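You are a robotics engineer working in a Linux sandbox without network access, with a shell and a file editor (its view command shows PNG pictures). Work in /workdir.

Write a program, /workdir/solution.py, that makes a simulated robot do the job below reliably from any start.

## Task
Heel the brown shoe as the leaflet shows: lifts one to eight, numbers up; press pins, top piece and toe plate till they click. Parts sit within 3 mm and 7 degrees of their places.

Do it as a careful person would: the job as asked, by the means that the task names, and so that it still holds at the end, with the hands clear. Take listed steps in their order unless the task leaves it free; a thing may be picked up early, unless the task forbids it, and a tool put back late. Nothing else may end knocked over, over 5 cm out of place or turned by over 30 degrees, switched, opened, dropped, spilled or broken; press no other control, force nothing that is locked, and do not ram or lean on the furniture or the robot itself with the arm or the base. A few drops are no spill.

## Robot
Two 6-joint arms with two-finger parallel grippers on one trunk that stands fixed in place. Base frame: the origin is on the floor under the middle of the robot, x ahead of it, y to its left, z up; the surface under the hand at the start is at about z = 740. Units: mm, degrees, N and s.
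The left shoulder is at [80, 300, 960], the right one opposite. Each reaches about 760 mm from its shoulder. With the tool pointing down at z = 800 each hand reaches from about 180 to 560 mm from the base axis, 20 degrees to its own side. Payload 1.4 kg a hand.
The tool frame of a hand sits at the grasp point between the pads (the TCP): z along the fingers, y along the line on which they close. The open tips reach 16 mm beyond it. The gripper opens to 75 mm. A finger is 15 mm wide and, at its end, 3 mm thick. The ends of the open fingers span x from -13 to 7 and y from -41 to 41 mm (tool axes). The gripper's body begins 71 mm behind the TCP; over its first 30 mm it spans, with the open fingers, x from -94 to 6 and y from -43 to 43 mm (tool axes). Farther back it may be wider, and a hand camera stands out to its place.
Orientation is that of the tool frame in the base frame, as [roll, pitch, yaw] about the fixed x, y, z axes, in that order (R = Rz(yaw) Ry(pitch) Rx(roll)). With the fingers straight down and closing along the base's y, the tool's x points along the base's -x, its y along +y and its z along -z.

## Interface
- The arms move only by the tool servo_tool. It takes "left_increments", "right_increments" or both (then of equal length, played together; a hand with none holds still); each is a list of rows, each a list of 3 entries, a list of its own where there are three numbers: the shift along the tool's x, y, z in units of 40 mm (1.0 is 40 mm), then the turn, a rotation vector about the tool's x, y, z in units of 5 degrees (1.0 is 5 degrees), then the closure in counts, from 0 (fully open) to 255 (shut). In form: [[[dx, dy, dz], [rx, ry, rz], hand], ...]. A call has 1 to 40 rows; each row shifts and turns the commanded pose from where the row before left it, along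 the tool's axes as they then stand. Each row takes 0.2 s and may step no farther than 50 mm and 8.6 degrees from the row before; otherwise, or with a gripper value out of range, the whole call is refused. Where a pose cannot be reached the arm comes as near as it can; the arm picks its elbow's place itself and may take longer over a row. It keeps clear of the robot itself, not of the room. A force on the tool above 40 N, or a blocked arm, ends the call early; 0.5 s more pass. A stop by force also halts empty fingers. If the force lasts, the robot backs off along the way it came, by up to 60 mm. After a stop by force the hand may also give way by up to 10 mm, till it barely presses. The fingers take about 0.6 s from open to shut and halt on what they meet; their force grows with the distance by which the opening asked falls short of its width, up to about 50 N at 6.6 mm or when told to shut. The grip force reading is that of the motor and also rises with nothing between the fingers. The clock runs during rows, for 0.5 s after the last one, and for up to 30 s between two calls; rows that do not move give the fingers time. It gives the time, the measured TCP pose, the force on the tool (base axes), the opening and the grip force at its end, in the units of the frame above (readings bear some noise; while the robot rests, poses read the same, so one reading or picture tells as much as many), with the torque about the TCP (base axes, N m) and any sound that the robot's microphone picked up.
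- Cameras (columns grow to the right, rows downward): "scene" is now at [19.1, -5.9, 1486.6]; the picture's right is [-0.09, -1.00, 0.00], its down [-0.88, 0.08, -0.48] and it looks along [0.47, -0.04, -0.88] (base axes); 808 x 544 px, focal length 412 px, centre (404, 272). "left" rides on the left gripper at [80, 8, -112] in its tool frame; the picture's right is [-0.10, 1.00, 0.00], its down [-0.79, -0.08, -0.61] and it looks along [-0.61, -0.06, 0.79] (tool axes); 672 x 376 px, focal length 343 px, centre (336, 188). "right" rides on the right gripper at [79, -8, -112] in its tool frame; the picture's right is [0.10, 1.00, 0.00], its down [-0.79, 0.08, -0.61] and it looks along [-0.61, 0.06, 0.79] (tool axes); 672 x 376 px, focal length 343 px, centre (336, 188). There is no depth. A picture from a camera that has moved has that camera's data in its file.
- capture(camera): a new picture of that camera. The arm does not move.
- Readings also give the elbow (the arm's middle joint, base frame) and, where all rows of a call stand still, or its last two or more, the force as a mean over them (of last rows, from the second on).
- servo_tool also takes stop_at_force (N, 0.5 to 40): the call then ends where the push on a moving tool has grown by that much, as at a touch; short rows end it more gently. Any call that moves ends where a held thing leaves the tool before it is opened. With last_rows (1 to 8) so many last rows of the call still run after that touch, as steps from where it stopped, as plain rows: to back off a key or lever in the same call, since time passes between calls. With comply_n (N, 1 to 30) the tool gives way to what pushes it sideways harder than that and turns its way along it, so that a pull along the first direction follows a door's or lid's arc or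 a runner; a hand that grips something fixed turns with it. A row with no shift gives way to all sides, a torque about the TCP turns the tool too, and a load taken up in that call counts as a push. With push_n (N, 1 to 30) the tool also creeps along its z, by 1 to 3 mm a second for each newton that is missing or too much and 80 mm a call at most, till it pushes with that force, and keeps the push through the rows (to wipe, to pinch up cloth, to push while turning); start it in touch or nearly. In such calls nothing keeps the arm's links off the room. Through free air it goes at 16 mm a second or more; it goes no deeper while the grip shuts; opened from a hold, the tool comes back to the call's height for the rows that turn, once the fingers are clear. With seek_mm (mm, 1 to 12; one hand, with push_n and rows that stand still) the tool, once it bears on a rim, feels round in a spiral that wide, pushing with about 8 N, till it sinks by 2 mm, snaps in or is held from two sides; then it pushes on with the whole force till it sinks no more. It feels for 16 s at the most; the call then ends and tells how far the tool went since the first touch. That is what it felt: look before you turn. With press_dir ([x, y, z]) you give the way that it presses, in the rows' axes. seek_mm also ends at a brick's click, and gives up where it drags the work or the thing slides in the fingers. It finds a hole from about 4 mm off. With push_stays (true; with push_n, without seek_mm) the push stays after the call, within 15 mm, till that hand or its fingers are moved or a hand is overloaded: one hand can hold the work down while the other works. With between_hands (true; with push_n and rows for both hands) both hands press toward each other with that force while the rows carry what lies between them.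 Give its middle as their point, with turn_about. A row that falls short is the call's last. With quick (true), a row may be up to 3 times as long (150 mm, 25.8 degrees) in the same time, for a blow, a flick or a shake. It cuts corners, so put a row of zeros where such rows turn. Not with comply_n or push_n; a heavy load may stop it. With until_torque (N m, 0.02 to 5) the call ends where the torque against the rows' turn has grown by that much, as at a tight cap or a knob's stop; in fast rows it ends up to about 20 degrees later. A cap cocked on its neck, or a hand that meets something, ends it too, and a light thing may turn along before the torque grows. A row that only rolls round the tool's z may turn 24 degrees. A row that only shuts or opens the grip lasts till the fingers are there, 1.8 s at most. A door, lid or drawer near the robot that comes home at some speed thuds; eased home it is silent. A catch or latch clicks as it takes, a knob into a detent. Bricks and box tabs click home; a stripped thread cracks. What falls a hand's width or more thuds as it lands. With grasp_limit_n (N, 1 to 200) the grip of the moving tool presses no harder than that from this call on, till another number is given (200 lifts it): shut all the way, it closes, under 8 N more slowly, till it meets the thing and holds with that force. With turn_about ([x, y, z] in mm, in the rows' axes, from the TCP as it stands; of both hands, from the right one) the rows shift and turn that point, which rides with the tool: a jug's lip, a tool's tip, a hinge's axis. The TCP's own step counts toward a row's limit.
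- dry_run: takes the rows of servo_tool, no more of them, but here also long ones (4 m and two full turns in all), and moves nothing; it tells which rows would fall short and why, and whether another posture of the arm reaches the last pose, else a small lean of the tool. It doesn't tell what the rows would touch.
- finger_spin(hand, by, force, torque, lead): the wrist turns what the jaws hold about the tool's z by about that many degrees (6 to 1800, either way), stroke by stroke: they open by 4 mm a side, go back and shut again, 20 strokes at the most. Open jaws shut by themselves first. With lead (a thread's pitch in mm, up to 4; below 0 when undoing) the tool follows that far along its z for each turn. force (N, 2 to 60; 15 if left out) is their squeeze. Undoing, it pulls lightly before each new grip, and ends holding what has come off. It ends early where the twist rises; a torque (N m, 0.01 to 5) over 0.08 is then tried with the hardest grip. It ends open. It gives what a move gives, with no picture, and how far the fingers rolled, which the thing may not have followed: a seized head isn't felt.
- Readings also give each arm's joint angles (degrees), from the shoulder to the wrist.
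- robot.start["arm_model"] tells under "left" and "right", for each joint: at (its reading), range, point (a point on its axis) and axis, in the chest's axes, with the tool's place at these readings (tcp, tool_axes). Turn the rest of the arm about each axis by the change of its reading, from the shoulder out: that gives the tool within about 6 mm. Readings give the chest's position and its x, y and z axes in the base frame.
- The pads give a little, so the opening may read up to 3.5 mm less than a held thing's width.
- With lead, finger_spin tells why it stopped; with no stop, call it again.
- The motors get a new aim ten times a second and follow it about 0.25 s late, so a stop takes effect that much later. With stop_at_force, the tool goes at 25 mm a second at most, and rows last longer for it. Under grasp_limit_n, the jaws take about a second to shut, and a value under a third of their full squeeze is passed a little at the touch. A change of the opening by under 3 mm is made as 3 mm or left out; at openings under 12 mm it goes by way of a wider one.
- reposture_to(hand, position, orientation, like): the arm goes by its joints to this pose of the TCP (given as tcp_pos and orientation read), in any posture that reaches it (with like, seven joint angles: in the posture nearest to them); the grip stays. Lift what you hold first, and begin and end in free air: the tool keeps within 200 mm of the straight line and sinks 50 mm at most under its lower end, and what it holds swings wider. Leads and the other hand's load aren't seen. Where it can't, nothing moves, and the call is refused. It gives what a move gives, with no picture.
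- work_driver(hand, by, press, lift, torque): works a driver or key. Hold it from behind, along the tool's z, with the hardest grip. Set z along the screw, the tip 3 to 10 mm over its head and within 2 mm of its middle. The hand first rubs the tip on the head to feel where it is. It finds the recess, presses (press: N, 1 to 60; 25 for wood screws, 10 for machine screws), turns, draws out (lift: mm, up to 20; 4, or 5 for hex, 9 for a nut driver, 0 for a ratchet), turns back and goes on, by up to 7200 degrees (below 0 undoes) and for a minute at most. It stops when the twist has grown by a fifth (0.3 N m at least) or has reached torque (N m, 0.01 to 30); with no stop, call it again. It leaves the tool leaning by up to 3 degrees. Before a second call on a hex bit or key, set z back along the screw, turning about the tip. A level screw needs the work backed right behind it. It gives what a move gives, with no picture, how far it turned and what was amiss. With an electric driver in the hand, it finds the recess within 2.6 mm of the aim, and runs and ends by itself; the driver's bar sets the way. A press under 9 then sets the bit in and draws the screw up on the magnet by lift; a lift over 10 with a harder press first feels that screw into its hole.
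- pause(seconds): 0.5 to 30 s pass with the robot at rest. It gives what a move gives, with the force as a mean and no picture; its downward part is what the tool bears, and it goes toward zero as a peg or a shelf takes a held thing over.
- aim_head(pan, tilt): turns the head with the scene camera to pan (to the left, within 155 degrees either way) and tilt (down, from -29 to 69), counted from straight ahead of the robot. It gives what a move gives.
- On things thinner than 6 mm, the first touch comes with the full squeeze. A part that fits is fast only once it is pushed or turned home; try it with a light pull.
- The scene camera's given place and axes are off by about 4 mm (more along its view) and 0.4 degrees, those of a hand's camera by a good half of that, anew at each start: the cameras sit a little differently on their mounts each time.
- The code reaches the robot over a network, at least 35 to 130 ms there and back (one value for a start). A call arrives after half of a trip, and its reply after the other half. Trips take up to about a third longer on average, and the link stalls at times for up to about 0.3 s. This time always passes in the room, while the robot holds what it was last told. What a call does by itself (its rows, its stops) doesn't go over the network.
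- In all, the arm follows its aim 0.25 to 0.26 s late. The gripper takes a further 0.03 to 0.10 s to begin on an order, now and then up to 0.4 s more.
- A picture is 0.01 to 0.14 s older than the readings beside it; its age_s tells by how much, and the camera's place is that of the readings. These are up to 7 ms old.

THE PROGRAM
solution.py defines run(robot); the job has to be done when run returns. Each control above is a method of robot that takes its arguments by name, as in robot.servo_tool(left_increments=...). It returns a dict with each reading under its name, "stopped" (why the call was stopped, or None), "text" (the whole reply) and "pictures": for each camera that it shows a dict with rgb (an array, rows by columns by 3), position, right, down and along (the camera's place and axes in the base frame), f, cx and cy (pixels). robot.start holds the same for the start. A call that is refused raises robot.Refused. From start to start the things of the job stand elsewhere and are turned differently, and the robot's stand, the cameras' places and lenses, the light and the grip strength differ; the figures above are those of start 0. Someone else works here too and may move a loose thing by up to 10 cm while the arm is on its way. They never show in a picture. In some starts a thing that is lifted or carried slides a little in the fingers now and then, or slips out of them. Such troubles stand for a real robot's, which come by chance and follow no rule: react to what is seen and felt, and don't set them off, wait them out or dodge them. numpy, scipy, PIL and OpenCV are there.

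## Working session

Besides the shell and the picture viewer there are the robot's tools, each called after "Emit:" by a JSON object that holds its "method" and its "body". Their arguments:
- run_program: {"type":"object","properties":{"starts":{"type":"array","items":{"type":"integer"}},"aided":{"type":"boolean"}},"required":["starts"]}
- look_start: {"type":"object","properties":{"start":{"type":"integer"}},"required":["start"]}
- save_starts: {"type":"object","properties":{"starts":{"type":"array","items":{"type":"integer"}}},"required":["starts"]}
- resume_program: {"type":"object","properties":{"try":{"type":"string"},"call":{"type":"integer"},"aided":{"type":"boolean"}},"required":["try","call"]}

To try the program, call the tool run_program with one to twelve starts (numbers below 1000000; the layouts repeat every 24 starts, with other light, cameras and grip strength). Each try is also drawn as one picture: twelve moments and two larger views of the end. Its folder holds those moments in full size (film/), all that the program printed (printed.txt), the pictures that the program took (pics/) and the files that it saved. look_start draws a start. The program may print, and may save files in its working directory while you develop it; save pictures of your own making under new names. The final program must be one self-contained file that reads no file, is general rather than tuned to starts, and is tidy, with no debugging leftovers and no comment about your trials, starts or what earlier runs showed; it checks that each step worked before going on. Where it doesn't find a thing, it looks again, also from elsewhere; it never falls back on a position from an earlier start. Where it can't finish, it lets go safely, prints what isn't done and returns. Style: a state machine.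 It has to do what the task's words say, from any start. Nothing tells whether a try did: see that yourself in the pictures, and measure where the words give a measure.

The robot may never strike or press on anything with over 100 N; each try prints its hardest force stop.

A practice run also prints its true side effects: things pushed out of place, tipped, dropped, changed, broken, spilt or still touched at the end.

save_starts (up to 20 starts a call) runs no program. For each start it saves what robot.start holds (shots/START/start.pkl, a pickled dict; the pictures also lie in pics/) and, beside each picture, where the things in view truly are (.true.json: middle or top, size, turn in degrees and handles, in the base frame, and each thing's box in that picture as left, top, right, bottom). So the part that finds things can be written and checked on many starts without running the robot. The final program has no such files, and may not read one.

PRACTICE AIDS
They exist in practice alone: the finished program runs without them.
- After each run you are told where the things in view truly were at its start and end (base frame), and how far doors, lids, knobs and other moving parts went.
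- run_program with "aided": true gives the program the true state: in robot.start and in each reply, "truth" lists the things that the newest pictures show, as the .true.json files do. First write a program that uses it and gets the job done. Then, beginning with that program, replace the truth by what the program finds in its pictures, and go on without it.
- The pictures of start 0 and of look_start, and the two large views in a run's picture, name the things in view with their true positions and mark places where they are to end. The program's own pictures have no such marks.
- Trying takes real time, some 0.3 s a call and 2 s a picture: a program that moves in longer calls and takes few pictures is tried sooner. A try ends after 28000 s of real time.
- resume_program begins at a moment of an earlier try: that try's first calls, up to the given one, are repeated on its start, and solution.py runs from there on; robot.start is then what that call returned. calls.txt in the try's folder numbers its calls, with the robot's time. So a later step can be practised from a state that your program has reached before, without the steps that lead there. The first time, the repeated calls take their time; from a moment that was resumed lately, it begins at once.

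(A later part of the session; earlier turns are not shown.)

```bash
cd /workdir; cat src/4_*.py src/5_*.py
```

```text
# ---------------------------------------------------------------- arms and things, as estimated

class Chain:
    """The kinematics of one arm, as its readings give them."""

    def __init__(self, start, side):
        model = start["arm_model"][side]
        self.joints = [index for index, (low, high) in enumerate(model["range"]) if high > low]
        chest = pose(squared_up(start["chest axes"]), start["chest position"])
        self.zero, self.limits, points, axes = (
            np.array(model[key], float)[self.joints] for key in ("at", "range", "point", "axis"))
        self.points, self.axes = carry(chest, points), unit(axes @ chest[:3, :3].T)
        self.tool = chest @ pose(squared_up(model["tool_axes"]), model["tcp"])

    def forward(self, angles):
        """The tool's pose, and its motion about the origin for one degree of each joint."""
        rotation, position, axes, points = np.eye(3), np.zeros(3), [], []
        for axis, point, angle in zip(self.axes, self.points, angles - self.zero):
            axes.append(rotation @ axis)
            points.append(rotation @ point + position)
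            rotation = rotation @ turn(axis * angle)
            position = points[-1] - rotation @ point
        return pose(rotation, position) @ self.tool, np.c_[np.cross(points, axes) * RAD, axes].T

    def solve(self, goal, angles=None):
        """Joint angles for a pose of the tool, near the given ones, or None."""
        if angles is None:
            angles = np.r_[heading(goal[:3, 3] - 150 * goal[:3, 2] - self.points[0]) * self.axes[0, 2], self.zero[1:]]
        for _ in range(25):
            tool, motion = self.forward(angles)
            miss = step_between(tool, goal)
            if np.abs(miss).max() < 0.005:
                return angles
            weights = np.array([1, 1, 1, 4, 4, 4])
            slopes = adjoint(inverse(tool)) @ motion * weights[:, None]
            change = np.linalg.solve(slopes.T @ slopes + 0.01 * np.eye(6), slopes.T @ (miss * weights))
            angles = angles + change * min(1, 25 / np.abs(change).max())
        return None


class Filter:
    """A Kalman filter over all unknown errors."""

    def __init__(self):
        self.values, self.spread = np.zeros(0), np.zeros((0, 0))

    def add(self, doubts):
        slots = slice(len(self.values), len(self.values) + len(doubts))
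        self.values, self.spread = np.pad(self.values, (0, len(doubts))), np.pad(self.spread, (0, len(doubts)))
        self.fade(slots, 0, doubts)
        return slots

    def fade(self, slots, kept, doubts):
        """Keeps that share of what is known about the slots and adds new doubt."""
        kept = np.broadcast_to(kept, len(doubts))
        self.values[slots] *= kept
        self.spread[slots] *= kept[:, None]
        self.spread[:, slots] *= kept
        self.spread[slots, slots] += np.diag(np.square(doubts))

    def relation(self, viewer, body):
        """The body's pose in the viewer's frame, and how it steps with each unknown."""
        (origin, origin_slopes), (frame, slopes) = viewer.estimate(), body.estimate()
        return inverse(origin) @ frame, adjoint(inverse(frame)) @ (slopes - origin_slopes)

    def learn(self, camera, body, match, most_oddness=40):
        """Takes in a match unless it is at odds with what is known."""
        before = self.values.copy()
        for _ in range(3):
            frame, slopes = self.relation(camera, body)
            news = step_between(frame, match.frame) + match.pull + slopes @ (self.values - before)
            weight = np.linalg.inv(slopes @ self.spread @ slopes.T + match.spread)
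            gain = self.spread @ slopes.T @ weight
            self.values = before + gain @ news
        if news @ weight @ news > most_oddness:
            self.values = before
            return False
        self.spread -= gain @ slopes @ self.spread
        self.spread = (self.spread + self.spread.T) / 2
        return True

    def estimate(self):
        """The room itself, as the parent of all that lies free."""
        return np.eye(4), np.zeros((6, len(self.values)))


class Body:
    """Something with an uncertain pose on a parent: the room, a hand or another body."""

    def __init__(self, knowledge, name, shape):
        self.knowledge, self.name, self.shape = knowledge, name, shape
        self.slots = knowledge.add(np.zeros(6))
        self.parent = self.local = self.last_seen = None
        self.face_down = False

    def put(self, parent, local, doubts):
        self.parent, self.local = parent, local
        self.knowledge.fade(self.slots, 0, doubts)

    def loosen(self, doubts, pivot=shift()):
        """Adds doubt: shifts along the pivot's axes, and turns about them."""
        play = adjoint(pivot) * doubts
        self.knowledge.spread[self.slots, self.slots] += play @ play.T

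    def forget(self):
        """Gives up its place, and only remembers where to begin a search."""
        self.parent, self.last_seen = None, self.frame

    def hand_to(self, parent, doubts):
        """Leaves the body where it is, but lets it ride with another parent from now on."""
        knowledge = self.knowledge
        mapping = np.eye(len(knowledge.values))
        self.local, mapping[self.slots] = knowledge.relation(parent, self)
        self.parent = parent
        knowledge.values[self.slots] = 0
        knowledge.spread = mapping @ knowledge.spread @ mapping.T
        self.loosen(doubts)

    def estimate(self):
        if not self.parent:
            return self.last_seen, self.knowledge.estimate()[1]
        origin, slopes = self.parent.estimate()
        frame = origin @ self.local @ step(self.knowledge.values[self.slots])
        slopes[:, self.slots] += adjoint(frame)
        return frame, slopes

    @property
    def frame(self):
        return self.estimate()[0]

    @property
    def located(self):
        return self.parent.located if isinstance(self.parent, Body) else self.parent is not None


class Hand:
    """Where a hand truly is: its readings, with joint offsets, sag, slack and a shifted base."""
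    SLACK = np.array([0.15, 0.1, 0.1, 0.15, 0.15, 0.15])

    def __init__(self, knowledge, start, side):
        self.knowledge, self.name, self.shape = knowledge, side, Fingers()
        self.chain = Chain(start, side)
        self.offsets = knowledge.add([0.6, 1.5, 1.5, 3.5, 1.5, 2.0])
        self.sag = knowledge.add([0, 0.8, 1.2, 1.5, 1.0, 1.5])
        self.slack = knowledge.add(self.SLACK)
        self.base = knowledge.add([12, 8, 10])
        self.read(start)
        self.last_angles = self.angles
        shot = start["pictures"][side]
        lens = pose(squared_up([shot["right"], shot["down"], shot["along"]]), shot["position"])
        self.camera = Body(knowledge, "camera", None)
        self.camera.put(self, inverse(self.reading) @ lens, [1.4, 1.4, 2.7, 0.25, 0.25, 0.25])

    def read(self, reply):
        position, (roll, pitch, yaw), angles = (np.array(reply[f"{self.name}_{key}"], float).tolist()
                                                for key in ("tcp_pos", "orientation", "joint angles"))
        self.posture = {"position": position, "orientation": [roll, pitch, yaw], "like": angles}
        self.reading = shift(*position) @ spin(z=yaw) @ spin(y=pitch) @ spin(x=roll)
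        angles = np.array(angles)[self.chain.joints]
        solved = self.chain.solve(self.reading, angles)
        self.angles = angles if solved is None else solved
        self.opening = self.shape.opening = reply[self.name + "_opening"]

    def drift(self):
        """The slack in the joints changes as they move."""
        moved = np.abs(self.angles - self.last_angles)
        lost = np.full(6, 0.01 + (np.linalg.norm(moved) / 25) ** 2)
        lost[0] += 0.03 + 2 * moved[0]
        kept = np.exp(-lost)
        self.knowledge.fade(self.slack, kept, self.SLACK * np.sqrt(1 - kept ** 2))
        self.last_angles = self.angles

    def loosen(self):
        """Lets the next pictures correct what has been learned about the arm."""
        self.knowledge.fade(self.offsets, 1, [0.2, 0.4, 0.4, 0.8, 0.4, 0.5])
        self.knowledge.fade(self.base, 1, [3, 3, 3])

    def levers(self, angles):
        tool, motion = self.chain.forward(angles)
        return (adjoint(shift(*-tool[:3, 3])) @ motion)[2] / 7

    def joint_errors(self, levers):
        values = self.knowledge.values
        return values[self.offsets] + values[self.slack] + values[self.sag] * levers

    def estimate(self, angles=None):
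        angles = self.angles if angles is None else angles
        levers = self.levers(angles)
        tool, motion = self.chain.forward(angles + self.joint_errors(levers))
        base = shift(*self.knowledge.values[self.base])
        slopes = np.zeros((6, len(self.knowledge.values)))
        slopes[:, self.offsets] = slopes[:, self.slack] = adjoint(base) @ motion
        slopes[:, self.sag] = slopes[:, self.offsets] * levers
        slopes[:3, self.base] = np.eye(3)
        return base @ tool, slopes

    @property
    def frame(self):
        return self.estimate()[0]

    def angles_for(self, goal):
        """The readings at which the tool truly has that pose, or None."""
        angles = self.chain.solve(shift(*-self.knowledge.values[self.base]) @ goal)
        if angles is None:
            return None
        rough = angles - self.joint_errors(self.levers(angles))
        return angles - self.joint_errors(self.levers(rough))


class World:
    """All the things of the job, and how pictures tell where they are."""
    TIPS = [(0, 0), (15, 0), (-15, 0), (0, 15), (0, -15), (40, 0), (-40, 0)]  # how a lost part may lean

    def __init__(self):
        self.room = Filter()
        self.things = {name: Body(self.room, name, shape) for name, shape in SHAPES.items()}
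        self.shoe, self.block = self.things["shoe"], self.things["block"]
        self.buried = set()

    def known(self):
        return [thing for thing in self.things.values() if thing.located and thing not in self.buried]

    def hidden(self, hand, picture, body):
        """A mask of what hides the body: the fingers and all things that reach higher."""
        def top(thing):
            return thing.frame[2, 3] if thing is self.shoe else carry(thing.frame, thing.shape.corners)[:, 2].max()

        front = []
        if body is not hand:
            level = top(body) + 2
            front = [thing for thing in self.things.values() if thing.located and top(thing) > level]
            if body.parent is not hand or body.name in PINS:
                front.append(hand)
        view = inverse(hand.camera.frame)
        return picture.cover([carry(view @ other.frame, hull) for other in front for hull in other.shape.hulls()])

    def expected(self, hand, body):
        """The body's pose in the camera's frame, and its covariance."""
        frame, slopes = self.room.relation(hand.camera, body)
        return frame, slopes @ self.room.spread @ slopes.T

    def match(self, hand, picture, body):
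        return picture.fit(body.shape, *self.expected(hand, body), self.hidden(hand, picture, body))

    def track(self, hand, picture, body, least=None):
        """Looks for the body where it is expected; tells whether it is there.
        The less its place is known, the more of it has to be seen."""
        if not least:
            vague = np.trace(self.expected(hand, body)[1][:3, :3]) > 6 ** 2
            least = (0.78, 0.3) if vague else (0.6, 0.1 if body is self.shoe else 0.2)
        match = self.match(hand, picture, body)
        return bool(match and match.better_than(*least) and self.room.learn(hand.camera, body, match))

    def follow(self, hand, picture, body):
        """Looks for a body that may have slid or tipped a little; tells whether it is found."""
        before = self.room.spread.copy()
        for share in (0.3, 1):
            body.loosen(share * self.play_of(body))
            if self.track(hand, picture, body, (0.73, 0.25)):
                return True
        self.room.spread = before
        return False

    def play_of(self, body):
        """How far a body may slide and turn unnoticed, by what holds it."""
        if body in (self.shoe, self.block):
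            return np.array([6, 6, 0.2 if body is self.shoe else 4, 0.3, 0.3, 5])
        if body.parent is self.room:
            lean = 0.3 if body.last_seen is None else 10
            return np.array([6, 6, 4, lean, lean, 5])
        if isinstance(body.parent, Hand):
            return np.array([5, 5, 4, 10, 10, 0] if body.name in PINS else [1, 5, 3, 12, 4, 5])
        return np.array([0.5, 0.5, 4, 3, 3, 0] if body.name in PINS else [1, 1, 10, 5, 5, 3])

    def track_all(self, hand, picture, watched=()):
        """Tracks the things in view, first those that are most in view. Gives those that were found.
        What merely lies about, and is not watched, counts only where it shows clearly."""
        view, nothing = inverse(hand.camera.frame), picture.cover([])
        shown = {thing: picture.shows(carry(view @ thing.frame, thing.shape.corners), nothing).mean()
                 for thing in self.known()
                 if np.linalg.norm((view @ thing.frame)[:3, 3]) < (260 if thing.name in PINS else 450)}
        order = sorted(shown, key=lambda thing: (thing.parent is not self.room, -shown[thing]))
        least = {thing: (0.8, 0.5) for thing in order
                 if thing.parent is self.room and thing not in (self.shoe, *watched)}
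        return [thing for thing in order if shown[thing] and self.track(hand, picture, thing, least.get(thing))]

    def stack(self):
        return [self.things[name] for name in LIFTS if self.things[name].parent is self.shoe]

    def jostle(self):
        """After a touch the shoe may have shifted, and its pins may lean with the lifts on them."""
        self.shoe.loosen([1, 1, 0, 0, 0, 0.5])
        stack = self.stack()
        height = len(stack) * LIFT_PITCH
        self.buried = set(stack[:-1])
        if stack:
            stack[-1].put(self.shoe, shift(z=height), [1.5, 1.5, 0.3, 0.4, 0.4, 5])
        for name, x in zip(PINS, (-HOLE_X, HOLE_X)):
            pin = self.things[name]
            if pin.parent is self.shoe:
                pin.put(self.shoe, shift(x, 0, -PIN_DEPTH), [0.1, 0.1, 0.3, 1.1, 1.1, 0])
                pin.shape.sunk = PIN_DEPTH + height
                if stack:
                    play = adjoint(shift(z=pin.shape.sunk)) * [0.25, 0.25, 50, 50, 50, 1000]
                    self.room.learn(stack[-1], pin, Match(shift(x, 0, -pin.shape.sunk), play @ play.T))

    def pin_tops(self):
        """How the tops of the two pins are shifted and turned on the shoe."""
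        first, second = (carry(inverse(self.shoe.frame) @ self.things[name].frame, PIN_LENGTH * UP) for name in PINS)
        return shift(*(first + second)[:2] / 2) @ spin(z=heading(second - first))

    def within(self, box, frame):
        return self.shoe.located and (np.abs((inverse(self.shoe.frame) @ frame)[:3, 3] - box[0]) < box[1]).all()

    def passes_for(self, thing, match, face, frame):
        """Whether what shows that outline and face in that place is the thing itself."""
        if thing.name in LIFTS and face == thing.shape.face:
            return lean_of(frame) < 30 or match.share > 0.9
        if face in (BLANK, "black", "grey") and (self.within(STAND, frame) or not self.within(WORKPLACE, frame)):
            return False
        if face == BLANK:
            return thing.last_seen is not None and match.better_than(0.87, 0.85) and lean_of(frame) < 22
        if face != thing.shape.face or match.share < (0.87 if thing is self.shoe else 0.8):
            return False
        return all(np.linalg.norm((other.frame - frame)[:3, 3]) > 15 for other in self.known()
                   if other.parent is self.room and other is not self.block)

    def verify(self, hand, picture, thing, guesses, doubts):
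        """Takes the best of the guessed places of a flat thing, if it is seen in any."""
        sightings = []
        for guess in guesses:
            thing.put(self.room, guess, doubts)
            match, hidden = self.match(hand, picture, thing), self.hidden(hand, picture, thing)
            thing.parent = None
            face = match and match.better_than(0.72, 0.65) and picture.face(thing.shape, match.frame, hidden)
            if face and self.passes_for(thing, match, face, hand.camera.frame @ match.frame):
                sightings.append((face == BLANK, match, guess))
                if match.share > 0.93 and face != BLANK:
                    break
        for thing.face_down, match, guess in sorted(sightings, key=lambda sighting: sighting[0] - sighting[1].share):
            thing.put(self.room, guess, [40, 40, *doubts[2:5], 15])
            if self.room.learn(hand.camera, thing, match, 20):
                return
            thing.parent = None

    def discover(self, hand, picture):
        """Searches the whole picture for the flat things whose places are not known.
        A part that has been lost may also lie askew, or up on the shoe."""
        hidden = picture.cover([carry(inverse(hand.camera.frame) @ hand.frame, hull) for hull in hand.shape.hulls()])

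        def places(things, height, cell=2, camera_tip=0, count=4):
            return picture.candidates(hand.camera.frame @ spin(x=camera_tip), hidden,
                                      [thing.shape for thing in things], BOARD_Z + height, cell, count)

        for camera_tip in (0, 2, -2, 4, -4):
            if not self.shoe.parent:
                self.verify(hand, picture, self.shoe, *places([self.shoe], SEAT_HEIGHT, 5, camera_tip),
                            [5, 5, 0.5, 0.2, 0.2, 5])
        parts = [self.things[name] for name in (*HEEL, "toe plate") if not self.things[name].parent]
        new = [part for part in parts if part.last_seen is None]
        for part, guesses in zip(new, new and places(new, 11)):
            self.verify(hand, picture, part, guesses, [2, 2, 6, 0.2, 0.2, 5])
        if not self.block.parent:
            self.verify(hand, picture, self.block, *places([self.block], BLOCK_HEIGHT), [2, 2, 0.5, 0.2, 0.2, 5])
        for part in parts:
            if part not in new:
                middle = shift(*part.shape.middle)
                frames = [frame for height in (8, 20, *SEAT_HEIGHT + np.array([10, 26, 42]))
                          for frame in places([part], height, count=2 if height > SEAT_HEIGHT else 7)[0]
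                          if frame[0, 3] < self.shoe.frame[0, 3] + BOARD_BEYOND_SHOE]
                guesses = [frame @ middle @ spin(*tip) @ inverse(middle) for tip in self.TIPS for frame in frames]
                self.verify(hand, picture, part, guesses, [2, 2, 7, 8, 8, 5])
# ---------------------------------------------------------------- moving an arm

class Setback(Exception):
    """A step did not work out."""


class Missing(Setback):
    """A thing is not where it was expected."""

    def __init__(self, thing, how="not where it was expected"):
        super().__init__(f"the {thing.name} is {how}")
        self.thing = thing


class DeadEnd(Setback):
    """Another try would not help."""


def raised(frame, height):
    return shift(z=height) @ frame


def hand_pose(point, yaw, tilt):
    """The tool's pose with the fingertips at the point, leaning forward by tilt toward yaw."""
    return shift(*point) @ spin(z=yaw) @ spin(y=180 - tilt) @ shift(*-FINGERTIP)


class Arm(Hand):
    """Moves a hand whose joints are soft and stick: far, finely, and with a given force."""
    STIFFNESS = np.array([80, 80, 80, 10, 10, 10]) * RAD  # N m for each degree
    STICKING = np.array([0.3, 0.9, -0.9, 0.6, 0.45, 0.45])  # lead at which a joint breaks loose
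    DROOP = np.array([0, 0.15, 0.22, 0, 0, 0])
    SHAKE = (2, -1.8, 1.6, -1.45, 1.3, -1.15, 1, -0.85, 0)
    SHOULDER = np.eye(6)[1]
    STRETCHED = np.array([(0, 0, 30, 0, 20, 0), (0, 0, 0, 0, -20, 0)])  # shunned ends of the joints' ranges

    def __init__(self, robot, knowledge, side):
        super().__init__(knowledge, robot.start, side)
        self.robot = robot
        self.other = None
        self.aim, self.aim_angles = self.reading, self.angles
        self.astray = False  # after a stop of either arm, the aim is known only roughly
        self.wrist_lead = 8.5  # the robot takes a wrist that lags much more as blocked
        self.closure = 0
        self.clicks = 0
        self.outward = np.sign(self.chain.points[0][1])
        self.berth = 250  # how far to its side the hand waits while the other one works

    def comfort(self, angles):
        """Degrees to spare before a joint's limit, a stretched joint, or the camera meeting the trunk."""
        if angles is None:
            return -np.inf
        low, high = self.chain.limits.T + self.STRETCHED
        x, _, z = (self.chain.forward(angles)[0] @ self.camera.local)[:3, 3]
        off_trunk = max(x - 190, min(x - 135, z - 870))
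        return min((angles - low).min(), (high - angles).min(), 5 + off_trunk / 2)

    def facing(self, frame):
        """The yaw at which the hand points from its shoulder to that place."""
        return heading(frame[:3, 3] - self.chain.points[0])

    def send(self, frames, **options):
        """Aims at the poses in turn; tells whether all of them were played."""
        rows = []
        for frame in frames:
            count = int(np.ceil(max(np.linalg.norm(step_between(self.aim, frame).reshape(2, 3), axis=1) / (48, 8.4))))
            for left in range(max(count, 1), 0, -1):
                change = step_between(self.aim, frame) / left
                change = np.r_[change[:3].round(1), change[3:].round(2)]  # as fine as the robot takes it
                rows.append([(change[:3] / 40).tolist(), (change[3:] / 5).tolist(), self.closure])
                self.aim = self.aim @ step(change)
        for first in range(0, len(rows), 40):
            try:
                reply = self.robot.servo_tool(**{self.name + "_increments": rows[first:first + 40]}, **options)
            except self.robot.Refused as refusal:
                raise DeadEnd(f"a move was refused ({refusal})") from refusal
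            self.read(reply)
            self.clicks += sum(str(reply.get("heard")).count(sound) for sound in ("snap", "click"))
            if reply["stopped"] or "out of reach" in reply["text"]:
                for arm in (self, self.other):
                    arm.read(reply)
                    arm.aim, arm.aim_angles, arm.astray = arm.reading, arm.angles, True
                return False
        return True

    def renew_aim(self):
        """In free air, makes the present pose the robot's aim."""
        with contextlib.suppress(self.robot.Refused):
            reply = self.robot.reposture_to(hand=self.name, **self.posture)
            self.aim, self.aim_angles, self.astray = self.reading, self.angles, False
            self.read(reply)

    def play(self, path, **options):
        self.aim_angles = path[-1]
        if not self.send([self.chain.forward(angles)[0] for angles in path], **options):
            raise Setback("the arm was stopped")

    def line(self, start, end, pace=38):
        """Joint angles from start to end, about pace millimetres of the tool apart."""
        change = step_between(self.chain.forward(start)[0], self.chain.forward(end)[0]).reshape(2, 3)
        count = int(max(np.linalg.norm(change, axis=1) * (1, 5)) / pace) + 1
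        return list(np.linspace(start, end, count + 1)[1:])

    def settle(self, goal, shaken=range(6), by_way_of=()):
        """Brings the joints to the goal. A fading shake frees those named from their friction."""
        way = np.zeros(6) if len(by_way_of) else goal - self.angles
        shaken = np.isin(range(6), shaken)
        aim = goal - self.DROOP + np.where(shaken, 0, 0.9 * np.abs(self.STICKING) * np.sign(way))
        self.play([*by_way_of] + [aim - way * max(0, 0.7 - 0.25 * index) + self.STICKING * shaken * size
                                  for index, size in enumerate(self.SHAKE)])

    def approach(self, goal, spot, leeway, rounds=3):
        """Brings the spot (a frame on the tool) to the goal, with as few joints as will do it."""
        for _ in range(rounds):
            frame, slopes = self.estimate()
            miss = step_between(frame @ spot, goal) / leeway
            if np.abs(miss).max() < 1:
                return
            slopes = adjoint(inverse(frame @ spot)) @ slopes[:, self.offsets] / np.array(leeway)[:, None]
            for joints in ([3, 4, 5], [2, 3, 4, 5], [1, 2, 3, 4, 5], [0, 2, 3, 4, 5], [0, 1, 2, 3, 4, 5]):
                part = slopes[:, joints]
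                change = np.linalg.solve(part.T @ part + 0.003 * np.eye(len(joints)), part.T @ miss)
                if np.abs(miss - part @ change).max() < 0.6:
                    break
            angles = self.angles.copy()
            angles[joints] += change
            self.settle(angles, [j for j in joints if j != 1 or abs(angles[1] - self.angles[1]) < 0.6])

    def swung(self, frame, height):
        """Where a frame on the hand gets to when the shoulder alone raises it by that height."""
        motion = adjoint(inverse(frame)) @ self.estimate()[1][:, self.offsets] @ self.SHOULDER
        return frame @ step(motion * height / (frame[2, :3] @ motion[:3]))

    def swing(self, height):
        """Raises or lowers the hand gently by its shoulder alone, which keeps it true sideways."""
        lever = 7 * self.levers(self.angles)[1]
        way, aim = np.sign(height / lever), self.angles - self.DROOP
        goal, lead = self.angles[1] + height / lever, 0.9 * self.STICKING[1]
        for _ in range(3):
            aim[1] = goal - self.DROOP[1] + way * lead
            self.play([aim - self.SHOULDER * (goal - self.angles[1]) * share for share in (0.6, 0.3, 0)])
            missing = way * (goal - self.angles[1])
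            if missing < 0.12 or lead > 1.5:
                break
            lead += missing

    def bear(self, force):
        """Lets the fingertips push down with that force, slanted outward if the wrist needs relief."""
        frame, slopes = self.estimate()
        leads = (adjoint(shift(*-carry(frame, FINGERTIP))) @ slopes[:, self.offsets])[:3] / RAD / 1000 / self.STIFFNESS
        down, outward = -force * UP @ leads, turn(UP * self.facing(frame))[:, 0] @ leads
        lead = down - outward * max(down[3] - self.wrist_lead, 0) / outward[3]
        self.play(self.line(self.aim_angles, self.angles - self.DROOP + lead, 15))

    def push(self, most):
        """Pushes down harder and harder, up to that force, and eases off. Tells whether it clicked."""
        before, start = self.clicks, self.frame
        try:
            for force in range(4, most + 1, 4):
                clicked = self.clicks > before
                self.bear(force)
                if clicked or np.linalg.norm((self.frame - start)[:2, 3]) > 6 + 0.35 * force:
                    break
            self.bear(force / 3)
        except Setback:
            self.wrist_lead *= 0.8
        self.bear(0)
        return self.clicks > before

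    def grip(self, opening, **options):
        self.closure = int(round(255 * (1 - np.clip(opening / 75, 0, 1))))
        self.play([self.aim_angles], **options)
```

```bash
cd /workdir; cat src/6_*.py; sed -n 1,200p src/7_*.py
```

```text
# ---------------------------------------------------------------- getting about and looking

class Bench:
    """Both arms over the board: free ways for them, and looking for things."""
    BODY = np.array([*itertools.product((-95, -45, 7), (-44, 0, 44), (-71, -100)),
                     *itertools.product((-74, -14), (-30, 30), (-140, -180)),
                     *itertools.product((65, 98), (-25, 25), (-95, -125))], float)
    FINGER_BACKS = [(x, 24, z) for x, z in ((7, -56), (-20, -56), (-45, -56), (-70, -70), (-94, -85))]
    CLEAR = 20.0
    # Where the left hand looks from (x, y, z, yaw, tilt); the right one mirrors it.
    FIRST_VIEWS = [(430, 200, 960, -10, 5), (300, 50, 950, 0, 0), (440, 90, 980, -15, 10)]
    MORE_VIEWS = [(400, 20, 1010, -10, 10), (480, 120, 1000, -25, 20), (330, 230, 960, 0, 0), (270, 120, 950, 0, 0)]

    def __init__(self, robot):
        self.robot = robot
        self.world = World()
        self.things, self.shoe, self.block = self.world.things, self.world.shoe, self.world.block
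        self.pins = [self.things[name] for name in PINS]
        self.arms = [Arm(robot, self.world.room, side) for side in ("left", "right")]
        self.arms[1].other, self.arms[0].other = self.arms
        self.parked = set()

    def load(self, arm):
        return next((thing for thing in self.things.values() if thing.parent is arm), None)

    def bulk(self, opening):
        """Points on the hand, without the fingers' ends."""
        return np.vstack([self.BODY, *both_fingers(self.FINGER_BACKS, opening)])

    def room_for(self, points):
        """A function that tells how far these points of the tool, at a pose, are from all obstacles."""
        ways = np.array([turn(UP * angle)[:, 0] for angle in range(0, 360, 15)] + [UP])
        obstacles = [] if self.shoe.frame is None else [carry(self.shoe.frame, self.shoe.shape.outline + 9 * UP)]
        obstacles += [carry(pin.frame, pin.shape.corners) for pin in self.pins if pin.parent is self.block]
        extents = [(obstacle @ ways.T).max(0) for obstacle in obstacles]

        def room(frame):
            along = carry(frame, points) @ ways.T
            return min([along[:, -1].min() - BOARD_Z - 17, *((along - extent).max(1).min() for extent in extents)])
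        return room

    def way_out(self, arm, angles, room):
        """Joint angles that lead straight up from the given ones until the hand is clear."""
        path, frame = [angles], arm.estimate(angles)[0]
        while room(frame) < self.CLEAR + 5 and len(path) < 16:
            higher = arm.angles_for(raised(frame, 15))
            if arm.comfort(higher) < 2:
                higher = path[-1] - 2 * arm.SHOULDER
            path.append(higher)
            frame = arm.estimate(higher)[0]
        return path

    def route(self, arm, goal):
        """Joint angles that lead over all obstacles to the goal angles."""
        load = self.load(arm)
        room = self.room_for(np.vstack([self.bulk(arm.opening), *both_fingers(FINGER_HULL, arm.opening),
                                        carry(load.local, load.shape.corners) if load else FINGERTIP]))
        out, back = self.way_out(arm, arm.angles, room), self.way_out(arm, goal, room)
        least_comfort = min(7, arm.comfort(out[-1]), arm.comfort(back[-1])) - 1

        @functools.cache
        def free(start, end):
            return all(room(arm.estimate(angles)[0]) > self.CLEAR and arm.comfort(angles) >= least_comfort
                       for angles in arm.line(np.array(start), np.array(end), 20))

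        bends = [np.array([0, -back_by, fold * back_by, 0, 0, 0])
                 for back_by in (0, 6, 12, 18, 25, 33) for fold in (0, 0.6)]
        for first, second in sorted(itertools.product(bends[1:], repeat=2), key=lambda pair: np.abs(pair).sum()):
            stops = [out[-1], out[-1] + first, back[-1] + second, back[-1]]
            legs = [(start, end) for start, end in zip(stops, stops[1:]) if np.any(start != end)]
            if all(free(tuple(start), tuple(end)) for start, end in legs):
                return out[1:] + [angles for leg in legs for angles in arm.line(*leg)] + back[::-1]
        raise Setback("there is no free way for the hand")

    def choose_berths(self):
        """Each hand waits at its side, but not beyond the things, where furniture may stand."""
        for arm in self.arms:
            extent = max((arm.outward * thing.frame[1, 3] for thing in self.world.known()), default=0)
            arm.berth = np.clip(extent - 25, 200, 350)
        self.parked.clear()

    def park(self, arm):
        if arm not in self.parked:
            arm.play(self.route(arm, arm.angles_for(hand_pose((290, arm.outward * arm.berth, 960), 0, 10))))
            self.parked.add(arm)

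    def travel(self, arm, goal, exactly=False):
        """Takes the tool to the goal pose, with the other arm out of the way."""
        angles = None if goal is None else arm.angles_for(goal)
        if arm.comfort(angles) < 1:
            raise Setback("the place is out of reach")
        self.park(arm.other)
        self.parked.discard(arm)
        if exactly:
            arm.settle(angles, by_way_of=self.route(arm, angles))
        else:
            arm.play(self.route(arm, angles))
        if arm.astray:
            arm.renew_aim()

    def picture(self, arm):
        arm.drift()
        return Picture(self.robot.capture(camera=arm.name)["pictures"][arm.name])

    def expect(self, arm, *things):
        """Takes a picture and learns from it. The things named have to be about where they were."""
        load = self.load(arm)
        if load:
            load.loosen([0.15, 0.15, 0.15, 0.4, 0.4, 0.4])
        picture = self.picture(arm)
        seen = self.world.track_all(arm, picture, things)
        seen += [thing.parent for thing in seen if thing.name not in PINS]
        for thing in things:
            if thing not in seen and not self.world.follow(arm, picture, thing):
                raise Missing(thing)
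        return picture

    def mistrust(self, thing):
        """The thing was not seen in its place, so it has moved, or the arms' errors are misjudged."""
        for arm in self.arms:
            arm.loosen()
        if thing.parent is self.block:
            self.block.forget()
        elif thing.parent not in self.arms:
            thing.forget()

    def viewpoint(self, arm, point, yaw, tilt=0):
        """A pose with the fingertips at the point, tilted no more than the reach demands."""
        poses = (hand_pose(point, yaw, more) for more in range(tilt, 56, 4))
        return next((frame for frame in poses if arm.comfort(arm.angles_for(frame)) > 5), None)

    def view_of(self, arm, point, distance, yaw=0):
        """A pose from which the camera sees the point beyond the fingertips, at that distance."""
        spot = shift(*-carry(arm.camera.local, distance * unit(np.array([0, -0.22, 1]))))
        poses = (pose(hand_pose(point, yaw, tilt)[:3, :3], point) @ spot for tilt in range(4, 56, 4))
        return next((frame for frame in poses if arm.comfort(arm.angles_for(frame)) > 10), None)

    def study(self, arm, picture):
        """Learns from the picture and searches it for all flat things whose places are not known."""
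        self.world.track(arm, picture, arm)
        self.world.track_all(arm, picture)
        self.world.discover(arm, picture)

    def scan(self, arm, point, yaw=0, tilt=0):
        frame = self.viewpoint(arm, point, yaw, tilt)
        if frame is not None:
            self.travel(arm, frame)
            self.study(arm, self.picture(arm))

    def rise(self):
        """Studies the first pictures and lifts both hands from where they stand."""
        for arm in self.arms:
            self.study(arm, Picture(self.robot.start["pictures"][arm.name]))
            higher = self.viewpoint(arm, carry(arm.frame, FINGERTIP) + (-30, 0, 90), 0)
            arm.play(arm.line(arm.angles, arm.angles_for(higher)))
        self.choose_berths()

    def sweep(self, views, wanted=()):
        """Looks over the board from those views with each hand, or until all wanted things are found."""
        for arm in self.arms[::-1]:
            for x, y, z, yaw, tilt in views:
                if not (wanted and all(thing.parent for thing in wanted)):
                    self.scan(arm, (x, arm.outward * y, z), arm.outward * yaw, tilt)

    def search(self, thing):
        """Looks for a thing around the place where it was last seen, then everywhere."""
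        if thing.frame is not None:
            x, y = (thing.frame @ shift(*thing.shape.middle))[:2, 3]
            arm = max(self.arms, key=lambda arm: arm.outward * y)
            for ahead, aside, z in ((0, -30, 980), (-100, 0, 960), (-120, -70, 960), (-60, 80, 960), (60, 90, 960)):
                if not thing.parent:
                    out = min(arm.outward * y + aside, arm.berth + 25)
                    self.scan(arm, (x + ahead, arm.outward * out, z))
        self.sweep(self.FIRST_VIEWS + self.MORE_VIEWS, [thing])
        if not thing.parent:
            raise DeadEnd(f"the {thing.name} is nowhere to be seen")


# ---------------------------------------------------------------- choosing an arm and a grip

class Seat(NamedTuple):
    """Where a part belongs, and how it gets there."""
    frame: np.ndarray
    entry: float = 0.0  # so far above its place it begins to engage
    bite: float = -4.0  # so much lower it has to get under a light touch


PIN_TOP = PIN_LENGTH - PIN_DEPTH
SEATS = {  # on the shoe, in the leaflet's order
    **{name: Seat(shift(x, 0, -PIN_DEPTH), PIN_DEPTH) for name, x in zip(PINS, (-HOLE_X, HOLE_X))},
    **{name: Seat(shift(z=(below + 1) * LIFT_PITCH), PIN_TOP - below * LIFT_PITCH, 3.2 if below < 7 else 2.3)
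       for below, name in enumerate(LIFTS)},
    "top piece": Seat(shift(z=PIN_TOP - SOCKET_DEPTH + TOP_THICKNESS), SOCKET_DEPTH, 1.1),
    "toe plate": Seat(shift(*TOE + PLATE_THICKNESS * UP), PEG_LENGTH, 1.8)}


class Plan(NamedTuple):
    """Which arm takes a part, with which pose of the tool on the part, and where it puts it."""
    arm: Arm
    grasp: np.ndarray
    base: Body
    seat: Seat


def opening_for(part):
    return 22 if part.name in PINS else min(part.shape.size[0] + 13, 75)


def on_rest(part, frame):
    return abs(carry(frame, part.shape.corners)[:, 2].min() - BOARD_Z - REST_HEIGHT) < 4


def grasps(arm, part, frame):
    """Poses of the tool on the part, each with its tilt and whether it takes the part by its sides.
    Flat parts are held by their two ends, unless they have been lost and lie awkwardly."""
    ahead, lost = arm.facing(frame) - heading(frame[:3, 0]), part.last_seen is not None
    sides = [0, 180] if lost and part.name in HEEL else []
    if part.name in PINS:
        point, yaws = 36 * UP, [ahead]
    else:
        point = part.shape.middle - UP * (0.4 if part.name == "toe plate" and on_rest(part, frame) else 2.6)
        yaws = [yaw for yaw in (-90, 90, *sides) if np.cos((yaw - ahead) * RAD) > -0.6]
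    return [(hand_pose(point, yaw, tilt), tilt, yaw in sides)
            for yaw in yaws for tilt in range(-29 if lost else -5, 50, 3)]


def strain(arm, frame, height, room=None):
    """How awkward it is to work at that pose and up to that height above it; infinite if it can't be."""
    gap = room(frame) if room else np.inf
    apart = arm.outward * frame[1, 3] + arm.other.berth
    if gap < 4 or apart < 150:
        return np.inf
    comfort = min(arm.comfort(arm.angles_for(raised(frame, rise))) for rise in (0, height))
    return np.inf if comfort < 5 else 3 * max(16 - comfort, 0) + 1.5 * max(18 - gap, 0) + 2 * max(200 - apart, 0)


def easiest(bench, part, start, goals, shunned=()):
    """The cost and plan of the easiest way from start to one of the goals (added cost, base, seat).
    Plans that are like the shunned ones count as less easy."""
    room = bench.room_for(bench.bulk(opening_for(part)))
    plans = []
    for arm in bench.arms:
        for grasp, tilt, by_sides in grasps(arm, part, start):
            cost = abs(tilt - 22) * (1 if part.name in LIFTS else 2) + 40 * by_sides
            cost += strain(arm, start @ grasp, 40, room)
            cost += sum(10 + 20 * np.allclose(plan.grasp[2], grasp[2]) for plan in shunned if plan.arm is arm)
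            for added, base, seat in goals if cost < np.inf else ():
                if by_sides and base is bench.shoe:
                    continue
                if part.name in PINS:
                    home = base.frame @ seat.frame
                    seat = seat._replace(frame=seat.frame @ spin(z=arm.facing(home) - heading((home @ grasp)[:3, 2])))
                added += strain(arm, base.frame @ seat.frame @ grasp, seat.entry + 22, room)
                plans.append((cost + added, Plan(arm, grasp, base, seat)))
    return min(plans, key=lambda entry: entry[0], default=(np.inf, None))


def tipping_places(bench, part):
    """Places on the sole where a lift stands on its side and leans so far that it turns over."""
    radius, ahead = part.shape.size[1] / 2, -heading(bench.shoe.frame[:3, 0])
    leaning = shift(radius) @ spin(y=-112) @ shift(radius)
    return [Seat(shift(*BALL) @ spin(z=ahead + yaw) @ leaning @ spin(z=side) @ shift(*-part.shape.middle))
            for yaw in (0, 35, -35) for side in (90, -90)]


def make_plan(bench, part, shunned, may_rest):
    """The way to the part's seat, or to the sole if it lies face down. Where that is hard,
    the way to the pin block, from where a new grip takes it on; best laid across, with its ends free."""
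    homes = [(0, bench.shoe, seat) for seat in (tipping_places(bench, part) if part.face_down else [SEATS[part.name]])]
    cost, plan = easiest(bench, part, part.frame, homes, shunned)
    detour = 200 if part.name == "toe plate" else 45
    if cost > detour and may_rest and part.name not in PINS:
        square, goals = heading(bench.shoe.frame[:3, 0]) - heading(bench.block.frame[:3, 0]), list(homes)
        for yaw, added in {60: 0, -60: 0, 85: 10, -85: 10, 0: 40, 30: 50, -30: 50}.items():
            rest = Seat(shift(z=part.shape.thickness) @ spin(z=square + yaw) @ shift(*-part.shape.middle))
            onward, _ = easiest(bench, part, bench.block.frame @ rest.frame, homes)
            goals.append((detour + added + onward, bench.block, rest))
        cost, plan = easiest(bench, part, part.frame, [goal for goal in goals if goal[0] < np.inf], shunned)
    if cost == np.inf:
        raise Missing(part, "out of reach")
    return plan


def pressing_pose(bench, part):
    """The arm that presses best on the part with its fingertips, and its tool's pose on the part."""
    choices = []
    for arm in bench.arms:
        yaw = -90 if part.name in LIFTS else arm.facing(part.frame) - heading(part.frame[:3, 0])
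        for tilt in range(10, 47, 3):
            touch = hand_pose(FINGERTIP_RADIUS * UP, yaw, tilt)
            choices.append((3 * tilt + strain(arm, levelled(part.frame) @ touch, 20), arm, touch))
    return min(choices, key=lambda choice: choice[0])[1:]


# ---------------------------------------------------------------- the job

class State(enum.Enum):
    SURVEY = enum.auto()
    LOCATE = enum.auto()
    REACH = enum.auto()
    GRASP = enum.auto()
    OFFER = enum.auto()
    SLIDE = enum.auto()
    PUSH = enum.auto()
    RELEASE = enum.auto()
    TIP_OVER = enum.auto()
    CHECK = enum.auto()
    PRESS = enum.auto()
    ADVANCE = enum.auto()
    RECOVER = enum.auto()
    PUT_BACK = enum.auto()
    LEAVE = enum.auto()
    END = enum.auto()


class Job:
    """The state machine. Each state is a method that gives the next state or raises a Setback."""
    MOST_SETBACKS = 10
    # Where to aim, ahead and aside, as one offer after another misses.
    AIMS = [(0, 0), (0.9, 0), (-0.7, 0), (0.3, 0.8), (0.3, -0.8), (1.6, 0), (-1.5, 0), (-0.7, -0.8),
            (0, 0), (-0.7, 0.8), (1.1, 0.8), (1.1, -0.8)]
    AIM_BEYOND = 0.7  # added ahead for all that goes on the heel

    def __init__(self, robot):
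        self.bench = Bench(robot)
        self.to_do = [self.bench.things[name] for name in SEATS]
        self.arm = self.bench.arms[0]
        self.taken_at = self.setback = None
        self.state = State.SURVEY
        self.begin(self.to_do[0])

    def begin(self, part):
        self.part, self.plan, self.clicked, self.shunned = part, None, False, []
        self.setbacks = self.misses = self.touch_ups = 0

    def run(self):
        while self.state is not State.END and self.setbacks < self.MOST_SETBACKS + 3:
            try:
                self.state = getattr(self, self.state.name.lower())()
            except (Setback, np.linalg.LinAlgError) as setback:
                self.setback, self.state = setback, State.RECOVER
                self.setbacks = max(self.setbacks + 1, self.MOST_SETBACKS * isinstance(setback, DeadEnd))
        if self.to_do:
            print(f"Stopped: {self.setback}. Not done: {', '.join(part.name for part in self.to_do)}.")

    def survey(self):
        self.bench.rise()
        self.bench.sweep(Bench.FIRST_VIEWS)
        self.bench.sweep(Bench.MORE_VIEWS, [thing for thing in self.bench.things.values() if thing.name not in PINS])
        self.bench.choose_berths()
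        return State.LOCATE

    def locate(self):
        """Searches for what is needed and not known."""
        bench, part = self.bench, self.part
        for thing in (bench.shoe, bench.block):
            if not thing.located:
                bench.search(thing)
        for pin, x in zip(bench.pins, (-BLOCK_HOLE_X, BLOCK_HOLE_X)):
            if pin.frame is None:
                pin.put(bench.block, shift(x, 0, -BLOCK_HEIGHT), [0.3, 0.3, 0.3, 1, 1, 0])
                pin.shape.sunk = BLOCK_HEIGHT
        if not part.located:
            bench.search(part)
        if part.parent is self.arm:
            return State.OFFER
        if part.parent is bench.shoe or self.worth_pressing():
            part.hand_to(bench.shoe, np.zeros(6))
            return State.CHECK
        self.plan = None
        return State.REACH

    def reach(self):
        """Brings the open fingers round the part; by touch, unless it stands free on its rest."""
        bench, part = self.bench, self.part
        self.plan = make_plan(bench, part, self.shunned, may_rest=not self.plan)
        arm, grasp = self.arm, _ = self.plan[:2]
```

```bash
cd /workdir; sed -n 200,480p src/7_*.py; cat dev/k2.py
```

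```text
        arm, grasp = self.arm, _ = self.plan[:2]
        arm.grip(opening_for(part))
        bench.travel(arm, raised(part.frame @ grasp, 35 if part.name in PINS else 24), exactly=True)
        bench.expect(arm, part)
        if part.name in PINS or (on_rest(part, part.frame) and self.setbacks % 2 == 0
                                 and arm.comfort(arm.angles_for(part.frame @ grasp)) > 10):
            self.line_up(self.aim_of_grasp, [part], [1.2, 1.5, 0.8, 1.5, 3, 2.5], 0)
        else:
            arm.swing(-self.line_up(lambda: self.aim_of_grasp(4), [part], [1.2, 1, 2.5, 1.5, 3, 2.5], 7) - 4.6)
        if part.name in LIFTS[:-1] and 1.6 < self.overhang() < 5:
            arm.swing(self.overhang() - 6.3)
        return State.GRASP

    def grasp(self):
        """Shuts the fingers on the part; a little higher each time that they meet its rest instead."""
        bench, part, (arm, grasp, _, _) = self.bench, self.part, self.plan
        for rise in np.arange(0, 4.5, 0.55):
            if rise:
                arm.grip(opening_for(part))
                arm.approach(*self.aim_of_grasp(rise), [1.5, 1.5, 0.25, 1.5, 3, 2.5])
            arm.grip(0, grasp_limit_n=200 if part.name in (*PINS, "top piece") else 20)
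            if not 0.7 < arm.opening - self.width() < 4:
                break
        if not self.holds():
            raise Missing(part)
        self.taken_at = arm.frame
        if part.name in PINS:
            part.loosen([0.3, 0.3, 0.1, 1.5, 1.5, 0])
            bench.expect(arm)
            part.hand_to(arm, [0.4, 0.4, 0.3, 1, 1, 0])
            part.shape.sunk = 0
        else:
            part.hand_to(arm, [3, 1, 1.2, 3, 2, 4])
            play_in_jaws = adjoint(spin(z=heading(grasp[:3, 1]))) * [0.3, 20, 20, 30, 1.5, 0.7]
            bench.world.room.learn(arm, part, Match(inverse(grasp), play_in_jaws @ play_in_jaws.T))
        if part.name == "toe plate":  # its pegs have to leave their holes gently
            arm.swing(8)
        return State.SLIDE if self.clicked else State.OFFER

    def offer(self):
        """Lowers the part lightly onto its place, and looks whether it has begun to go on."""
        bench, part, (arm, _, base, seat) = self.bench, self.part, self.plan
        goal, spot = self.aim_of_offer()
        bench.travel(arm, raised(goal, 22) @ inverse(spot), exactly=True)
        if not self.holds():
            raise Setback(f"the {part.name} has slipped out of the fingers")
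        if part.face_down and base is bench.shoe:
            return State.TIP_OVER
        bench.expect(arm, part, base)
        leeway = [0.5, 0.6, 3.5, 2.5, 1.5, 1.2] if seat.entry else [3, 2, 3, 3, 2, 4]
        if part.name in PINS:
            leeway = [0.6, 0.6, 3.5, 1.5, 1.5, 8]
        height = self.line_up(self.aim_of_offer, [part, base] if seat.entry else [], leeway, 8)
        arm.swing(-height - min(seat.entry, 7))
        if base is bench.block:
            return State.RELEASE
        bench.world.jostle()
        with contextlib.suppress(Missing):
            bench.expect(arm, part)
        if step_between(base.frame @ seat.frame, part.frame)[2] > max(seat.entry - seat.bite, self.overhang() + 0.8):
            return self.miss(f"the {part.name} does not go on")
        self.touch_ups = 0
        if part.name in LIFTS:
            return State.SLIDE
        return State.RELEASE if part.name == "toe plate" else State.PUSH

    def slide(self):
        """Takes the held part down the pins as far as it has yet to go, and turns it square to the shoe."""
        arm, frame, home = self.arm, self.part.frame, self.bench.shoe.frame @ self.plan.seat.frame
        miss, lowest = step_between(home, frame), max(self.overhang() - 0.4, 2)
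        goal = raised(home, lowest) if miss[2] > lowest + 4 else frame @ spin(z=-miss[5])
        angles = arm.angles_for(goal @ inverse(frame) @ arm.frame)
        if angles is not None:
            with contextlib.suppress(Setback):
                arm.play(arm.line(arm.aim_angles, angles, 8))
        return State.RELEASE

    def push(self):
        """Presses the held part home. Where the fingertips are in the way, it is let go and pressed from above."""
        self.clicked = self.arm.push(28)
        if not self.clicked and self.overhang() < 0.5:
            return self.miss(f"the {self.part.name} does not click")
        if self.part.name in PINS or not self.clicked:
            return State.RELEASE
        self.bench.expect(self.arm, self.part)
        return State.SLIDE

    def release(self):
        bench, part, (arm, _, base, seat) = self.bench, self.part, self.plan
        if base is bench.shoe:
            self.assume_seated()
        else:
            part.put(bench.world.room, base.frame @ seat.frame, [3, 3, 1, 0.5, 0.5, 4])
        arm.grip(arm.opening + 11)
        return State.CHECK if base is bench.shoe else State.REACH

    def tip_over(self):
        """Stands the lift on the sole and lets it go, so that it comes to lie with its number up."""
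        self.arm.swing(-30)
        self.part.forget()
        self.arm.grip(75)
        self.setbacks += 1
        return State.LOCATE

    def check(self):
        """Looks whether the part sits in its place."""
        part, seat = self.part, SEATS[self.part.name]
        if not any(self.seen_on_shoe(distance, yaw) for distance, yaw in ((205, 0), (190, -20), (230, 20))):
            raise Missing(part)
        miss = step_between(self.bench.shoe.frame @ seat.frame, part.frame)
        if part.name == "top piece" and self.clicked and abs(miss[5]) > 4 + self.touch_ups:
            self.touch_ups += 1
            return State.REACH
        lies_flat = miss[2] < 1.5 + 0.5 * self.touch_ups and lean_of(step(miss)) < 3 + self.touch_ups
        if self.clicked or (part.name in LIFTS and lies_flat and np.linalg.norm(miss[:2]) < 4):
            return State.ADVANCE
        if self.worth_pressing():
            return State.PRESS
        part.hand_to(self.bench.world.room, np.ones(6))
        raise Setback(f"the {part.name} has not gone home")

    def press(self):
        """Presses a flat part home with the fingertips; on a lift they straddle the pins."""
        bench, part = self.bench, self.part
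        self.touch_ups += 1
        arm, touch = self.arm, _ = pressing_pose(bench, part)
        tip = shift(*FINGERTIP)
        arm.grip(34 if part.name in LIFTS else 0)
        bench.travel(arm, raised(levelled(part.frame) @ touch, 20), exactly=True)
        bench.expect(arm, part)
        height = self.line_up(lambda: (levelled(part.frame) @ touch @ tip, tip), [], [1.5, 1.5, 3, 3, 4, 5], 7)
        arm.swing(-height - 1)
        self.clicked = arm.push(8 if part.name in LIFTS else 28)
        self.assume_seated()
        return State.CHECK

    def advance(self):
        """Ticks the part off and turns to the next."""
        self.to_do.remove(self.part)
        if not self.to_do:
            return State.LEAVE
        self.bench.world.jostle()
        self.bench.expect(self.arm)
        self.begin(self.to_do[0])
        return State.LOCATE

    def recover(self):
        """Gives up what has proved wrong, and gets the hand clear."""
        bench, arm, part = self.bench, self.arm, self.part
        if self.clicked and part.parent is arm:
            return State.RELEASE
        self.shunned += [self.plan] if self.plan else []
        if isinstance(self.setback, Missing) and not (self.setback.thing is part and self.clicked):
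            bench.mistrust(self.setback.thing)
        if part.parent is arm:
            arm.grip(0)
            if not self.holds():
                part.forget()
        if part.parent is not arm:
            arm.grip(arm.opening + 11)
        arm.swing(12)
        if part.parent is arm and (self.exhausted or self.setbacks % 2 == 0 and part.name in HEEL):
            return State.PUT_BACK
        return State.LEAVE if self.exhausted or not self.to_do else State.LOCATE

    def put_back(self):
        """Lays the held part down where it was taken, for a fresh grip or for good."""
        arm, part = self.arm, self.part
        self.bench.travel(arm, raised(self.taken_at, 22), exactly=True)
        arm.approach(arm.swung(self.taken_at, 20), np.eye(4), [1, 1, 3, 2, 2, 2])
        arm.swing(self.taken_at[2, 3] - arm.frame[2, 3])
        part.forget()
        arm.grip(arm.opening + 11)
        return State.LEAVE if self.exhausted else State.LOCATE

    def leave(self):
        for arm in (self.arm, self.arm.other):
            self.bench.park(arm)
        return State.END

    @property
    def exhausted(self):
        return self.setbacks >= self.MOST_SETBACKS

    def width(self):
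        """Of the part, from finger to finger."""
        return self.part.shape.size[np.abs(self.plan.grasp[:2, 1]).argmax()]

    def holds(self):
        width = self.width()
        return max(width - 5, width / 3) < self.arm.opening < width + 2

    def overhang(self):
        """How far the fingertips reach below the part."""
        height = carry(inverse(self.part.frame) @ self.arm.frame, FINGERTIP)[2] - FINGERTIP_RADIUS
        return self.part.shape.corners[:, 2].min() - height

    def worth_pressing(self):
        """Whether the part has begun to go on, the right way round, and has not been pressed in vain."""
        part, seat = self.part, SEATS[self.part.name]
        miss = step_between(self.bench.shoe.frame @ seat.frame, part.frame)
        square = np.linalg.norm(miss[:2]) < 4 and abs(miss[5]) < 25 and not part.face_down
        return square and -8 < miss[2] < seat.entry - seat.bite and self.touch_ups < 3

    def aim_of_grasp(self, rise=0):
        """Where the fingertips are to take the part, and their frame on the hand."""
        tip = shift(*FINGERTIP)
        return raised(self.part.frame @ self.plan.grasp @ tip, rise), tip

    def aim_of_offer(self):
        """Where the held part is to begin to engage, and its frame on the hand."""
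        part, (arm, grasp, base, seat) = self.part, self.plan
        goal = raised(seat.frame, seat.entry)
        if seat.entry and part.name in HEEL:
            goal = self.bench.world.pin_tops() @ goal
        ahead, aside = self.AIMS[self.misses % len(self.AIMS)]
        ahead += 0 if part.name == "toe plate" else self.AIM_BEYOND
        offset = turn(UP * heading(grasp[:3, 2])) @ (ahead, aside, 0)
        return base.frame @ goal @ shift(*offset), inverse(arm.frame) @ part.frame

    def miss(self, reason):
        """Draws back for another offer. Every few misses count as a setback;
        the toe plate is then left on the sole, where it can be gripped better than on its rest."""
        self.misses += 1
        self.bench.world.jostle()
        if self.part.name in PINS:
            self.feel_pin()
        if self.misses % 4:
            self.arm.swing(10)
            return State.OFFER
        if self.part.name == "toe plate":
            return State.RELEASE
        raise Setback(reason)

    def feel_pin(self):
        """A pin that has missed stands on the shoe, which tells how it has slid along the line of sight."""
        bench, pin = self.bench, self.part
        pin.loosen([3, 0, 5, 0, 9, 0], inverse(pin.frame) @ self.arm.frame @ shift(*FINGERTIP))
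        bench.expect(self.arm, pin)
        frame = inverse(bench.shoe.frame) @ pin.frame
        standing = Match(raised(frame, -frame[2, 3]), np.diag([90, 90, 0.5, 90, 90, 90]) ** 2)
        bench.world.room.learn(bench.shoe, pin, standing)

    def assume_seated(self):
        shoe, part = self.bench.shoe, self.part
        part.put(shoe, SEATS[part.name].frame, [0.2, 0.2, 1, 1, 1, 0] if part.name in PINS else [1, 1, 2, 2, 2, 2.5])
        shoe.loosen([1, 1, 0, 0, 0, 0.5])
        if part.name in PINS:
            part.shape.sunk = PIN_DEPTH

    def seen_on_shoe(self, distance, yaw):
        """Whether the part, and not the lift under it, shows at its place from that distance and side."""
        bench, part, arm = self.bench, self.part, self.arm
        home = bench.shoe.frame @ SEATS[part.name].frame
        bench.travel(arm, bench.view_of(arm, (*home[:2, 3], bench.shoe.frame[2, 3] + 22), distance, yaw))
        try:
            picture = bench.expect(arm, bench.shoe, part)
        except Missing as missing:
            if missing.thing is part:
                return False
            raise
        return part.name not in LIFTS or picture.number(inverse(arm.camera.frame) @ part.frame) == part.shape.face

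    def line_up(self, aim, watched, leeway, gap):
        """Brings a frame on the hand to that gap over its goal, as the pictures show both.
        aim gives the goal and the frame. The result is the gap that was reached."""
        arm, leeway = self.arm, np.array(leeway)
        for patience in (1.1, 1.2, 1.3, 1.5, 1.7, 2, 2.5):
            goal, spot = aim()
            arm.approach(arm.swung(goal, gap), spot, leeway)
            self.bench.expect(arm, *watched)
            goal, spot = aim()
            height = (arm.frame @ spot - goal)[2, 3]
            miss = step_between(goal, raised(arm.swung(arm.frame @ spot, -height), height - gap))
            if (np.abs(miss) < patience * leeway).all():
                return height
        raise Setback("the hand does not come to rest in its place")


def run(robot):
    Job(robot).run()
from off import *
runs=sorted(d.split('/')[-1] for r in sys.argv[2:] for d in glob.glob('/workdir/runs/%s_*'%r))[int(sys.argv[1])::2]
for run in runs:
    out=[]; n={}; k={}
    for c,st,job,arm,pic in pictures(run,lambda st,n:st=='offer' and 'pin' not in n):
        p=job.part; w=job.bench.world
        if p.parent is not arm: continue
        key=(p.name,arm.name,job.misses); k[key]=k.get(key,0)+1
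        if k[key]>3: continue
        p.loosen([0.15,0.15,0.15,0.4,0.4,0.4]); m=w.match(arm,pic,p)
        if not m or m.share>0.9 or m.share<0.6: continue
        p.loosen(0.5*w.play_of(p)); m2=w.match(arm,pic,p); d=step_between(m.frame,m2.frame)
        if np.abs(d[:3]).max()>1 or abs(d[3])>2.5:
            n[key[:2]]=n.get(key[:2],0)+1
            if n[key[:2]]<3: out.append('%d %s#%d %.2f>%.2f[%.1f %.1f r%.0f]'%(c,p.name.replace('lift ','L').replace(' piece',''),k[key],m.share,m2.share,*d[1:4]))
    print(run[-3:],'; '.join(out),flush=True)
```

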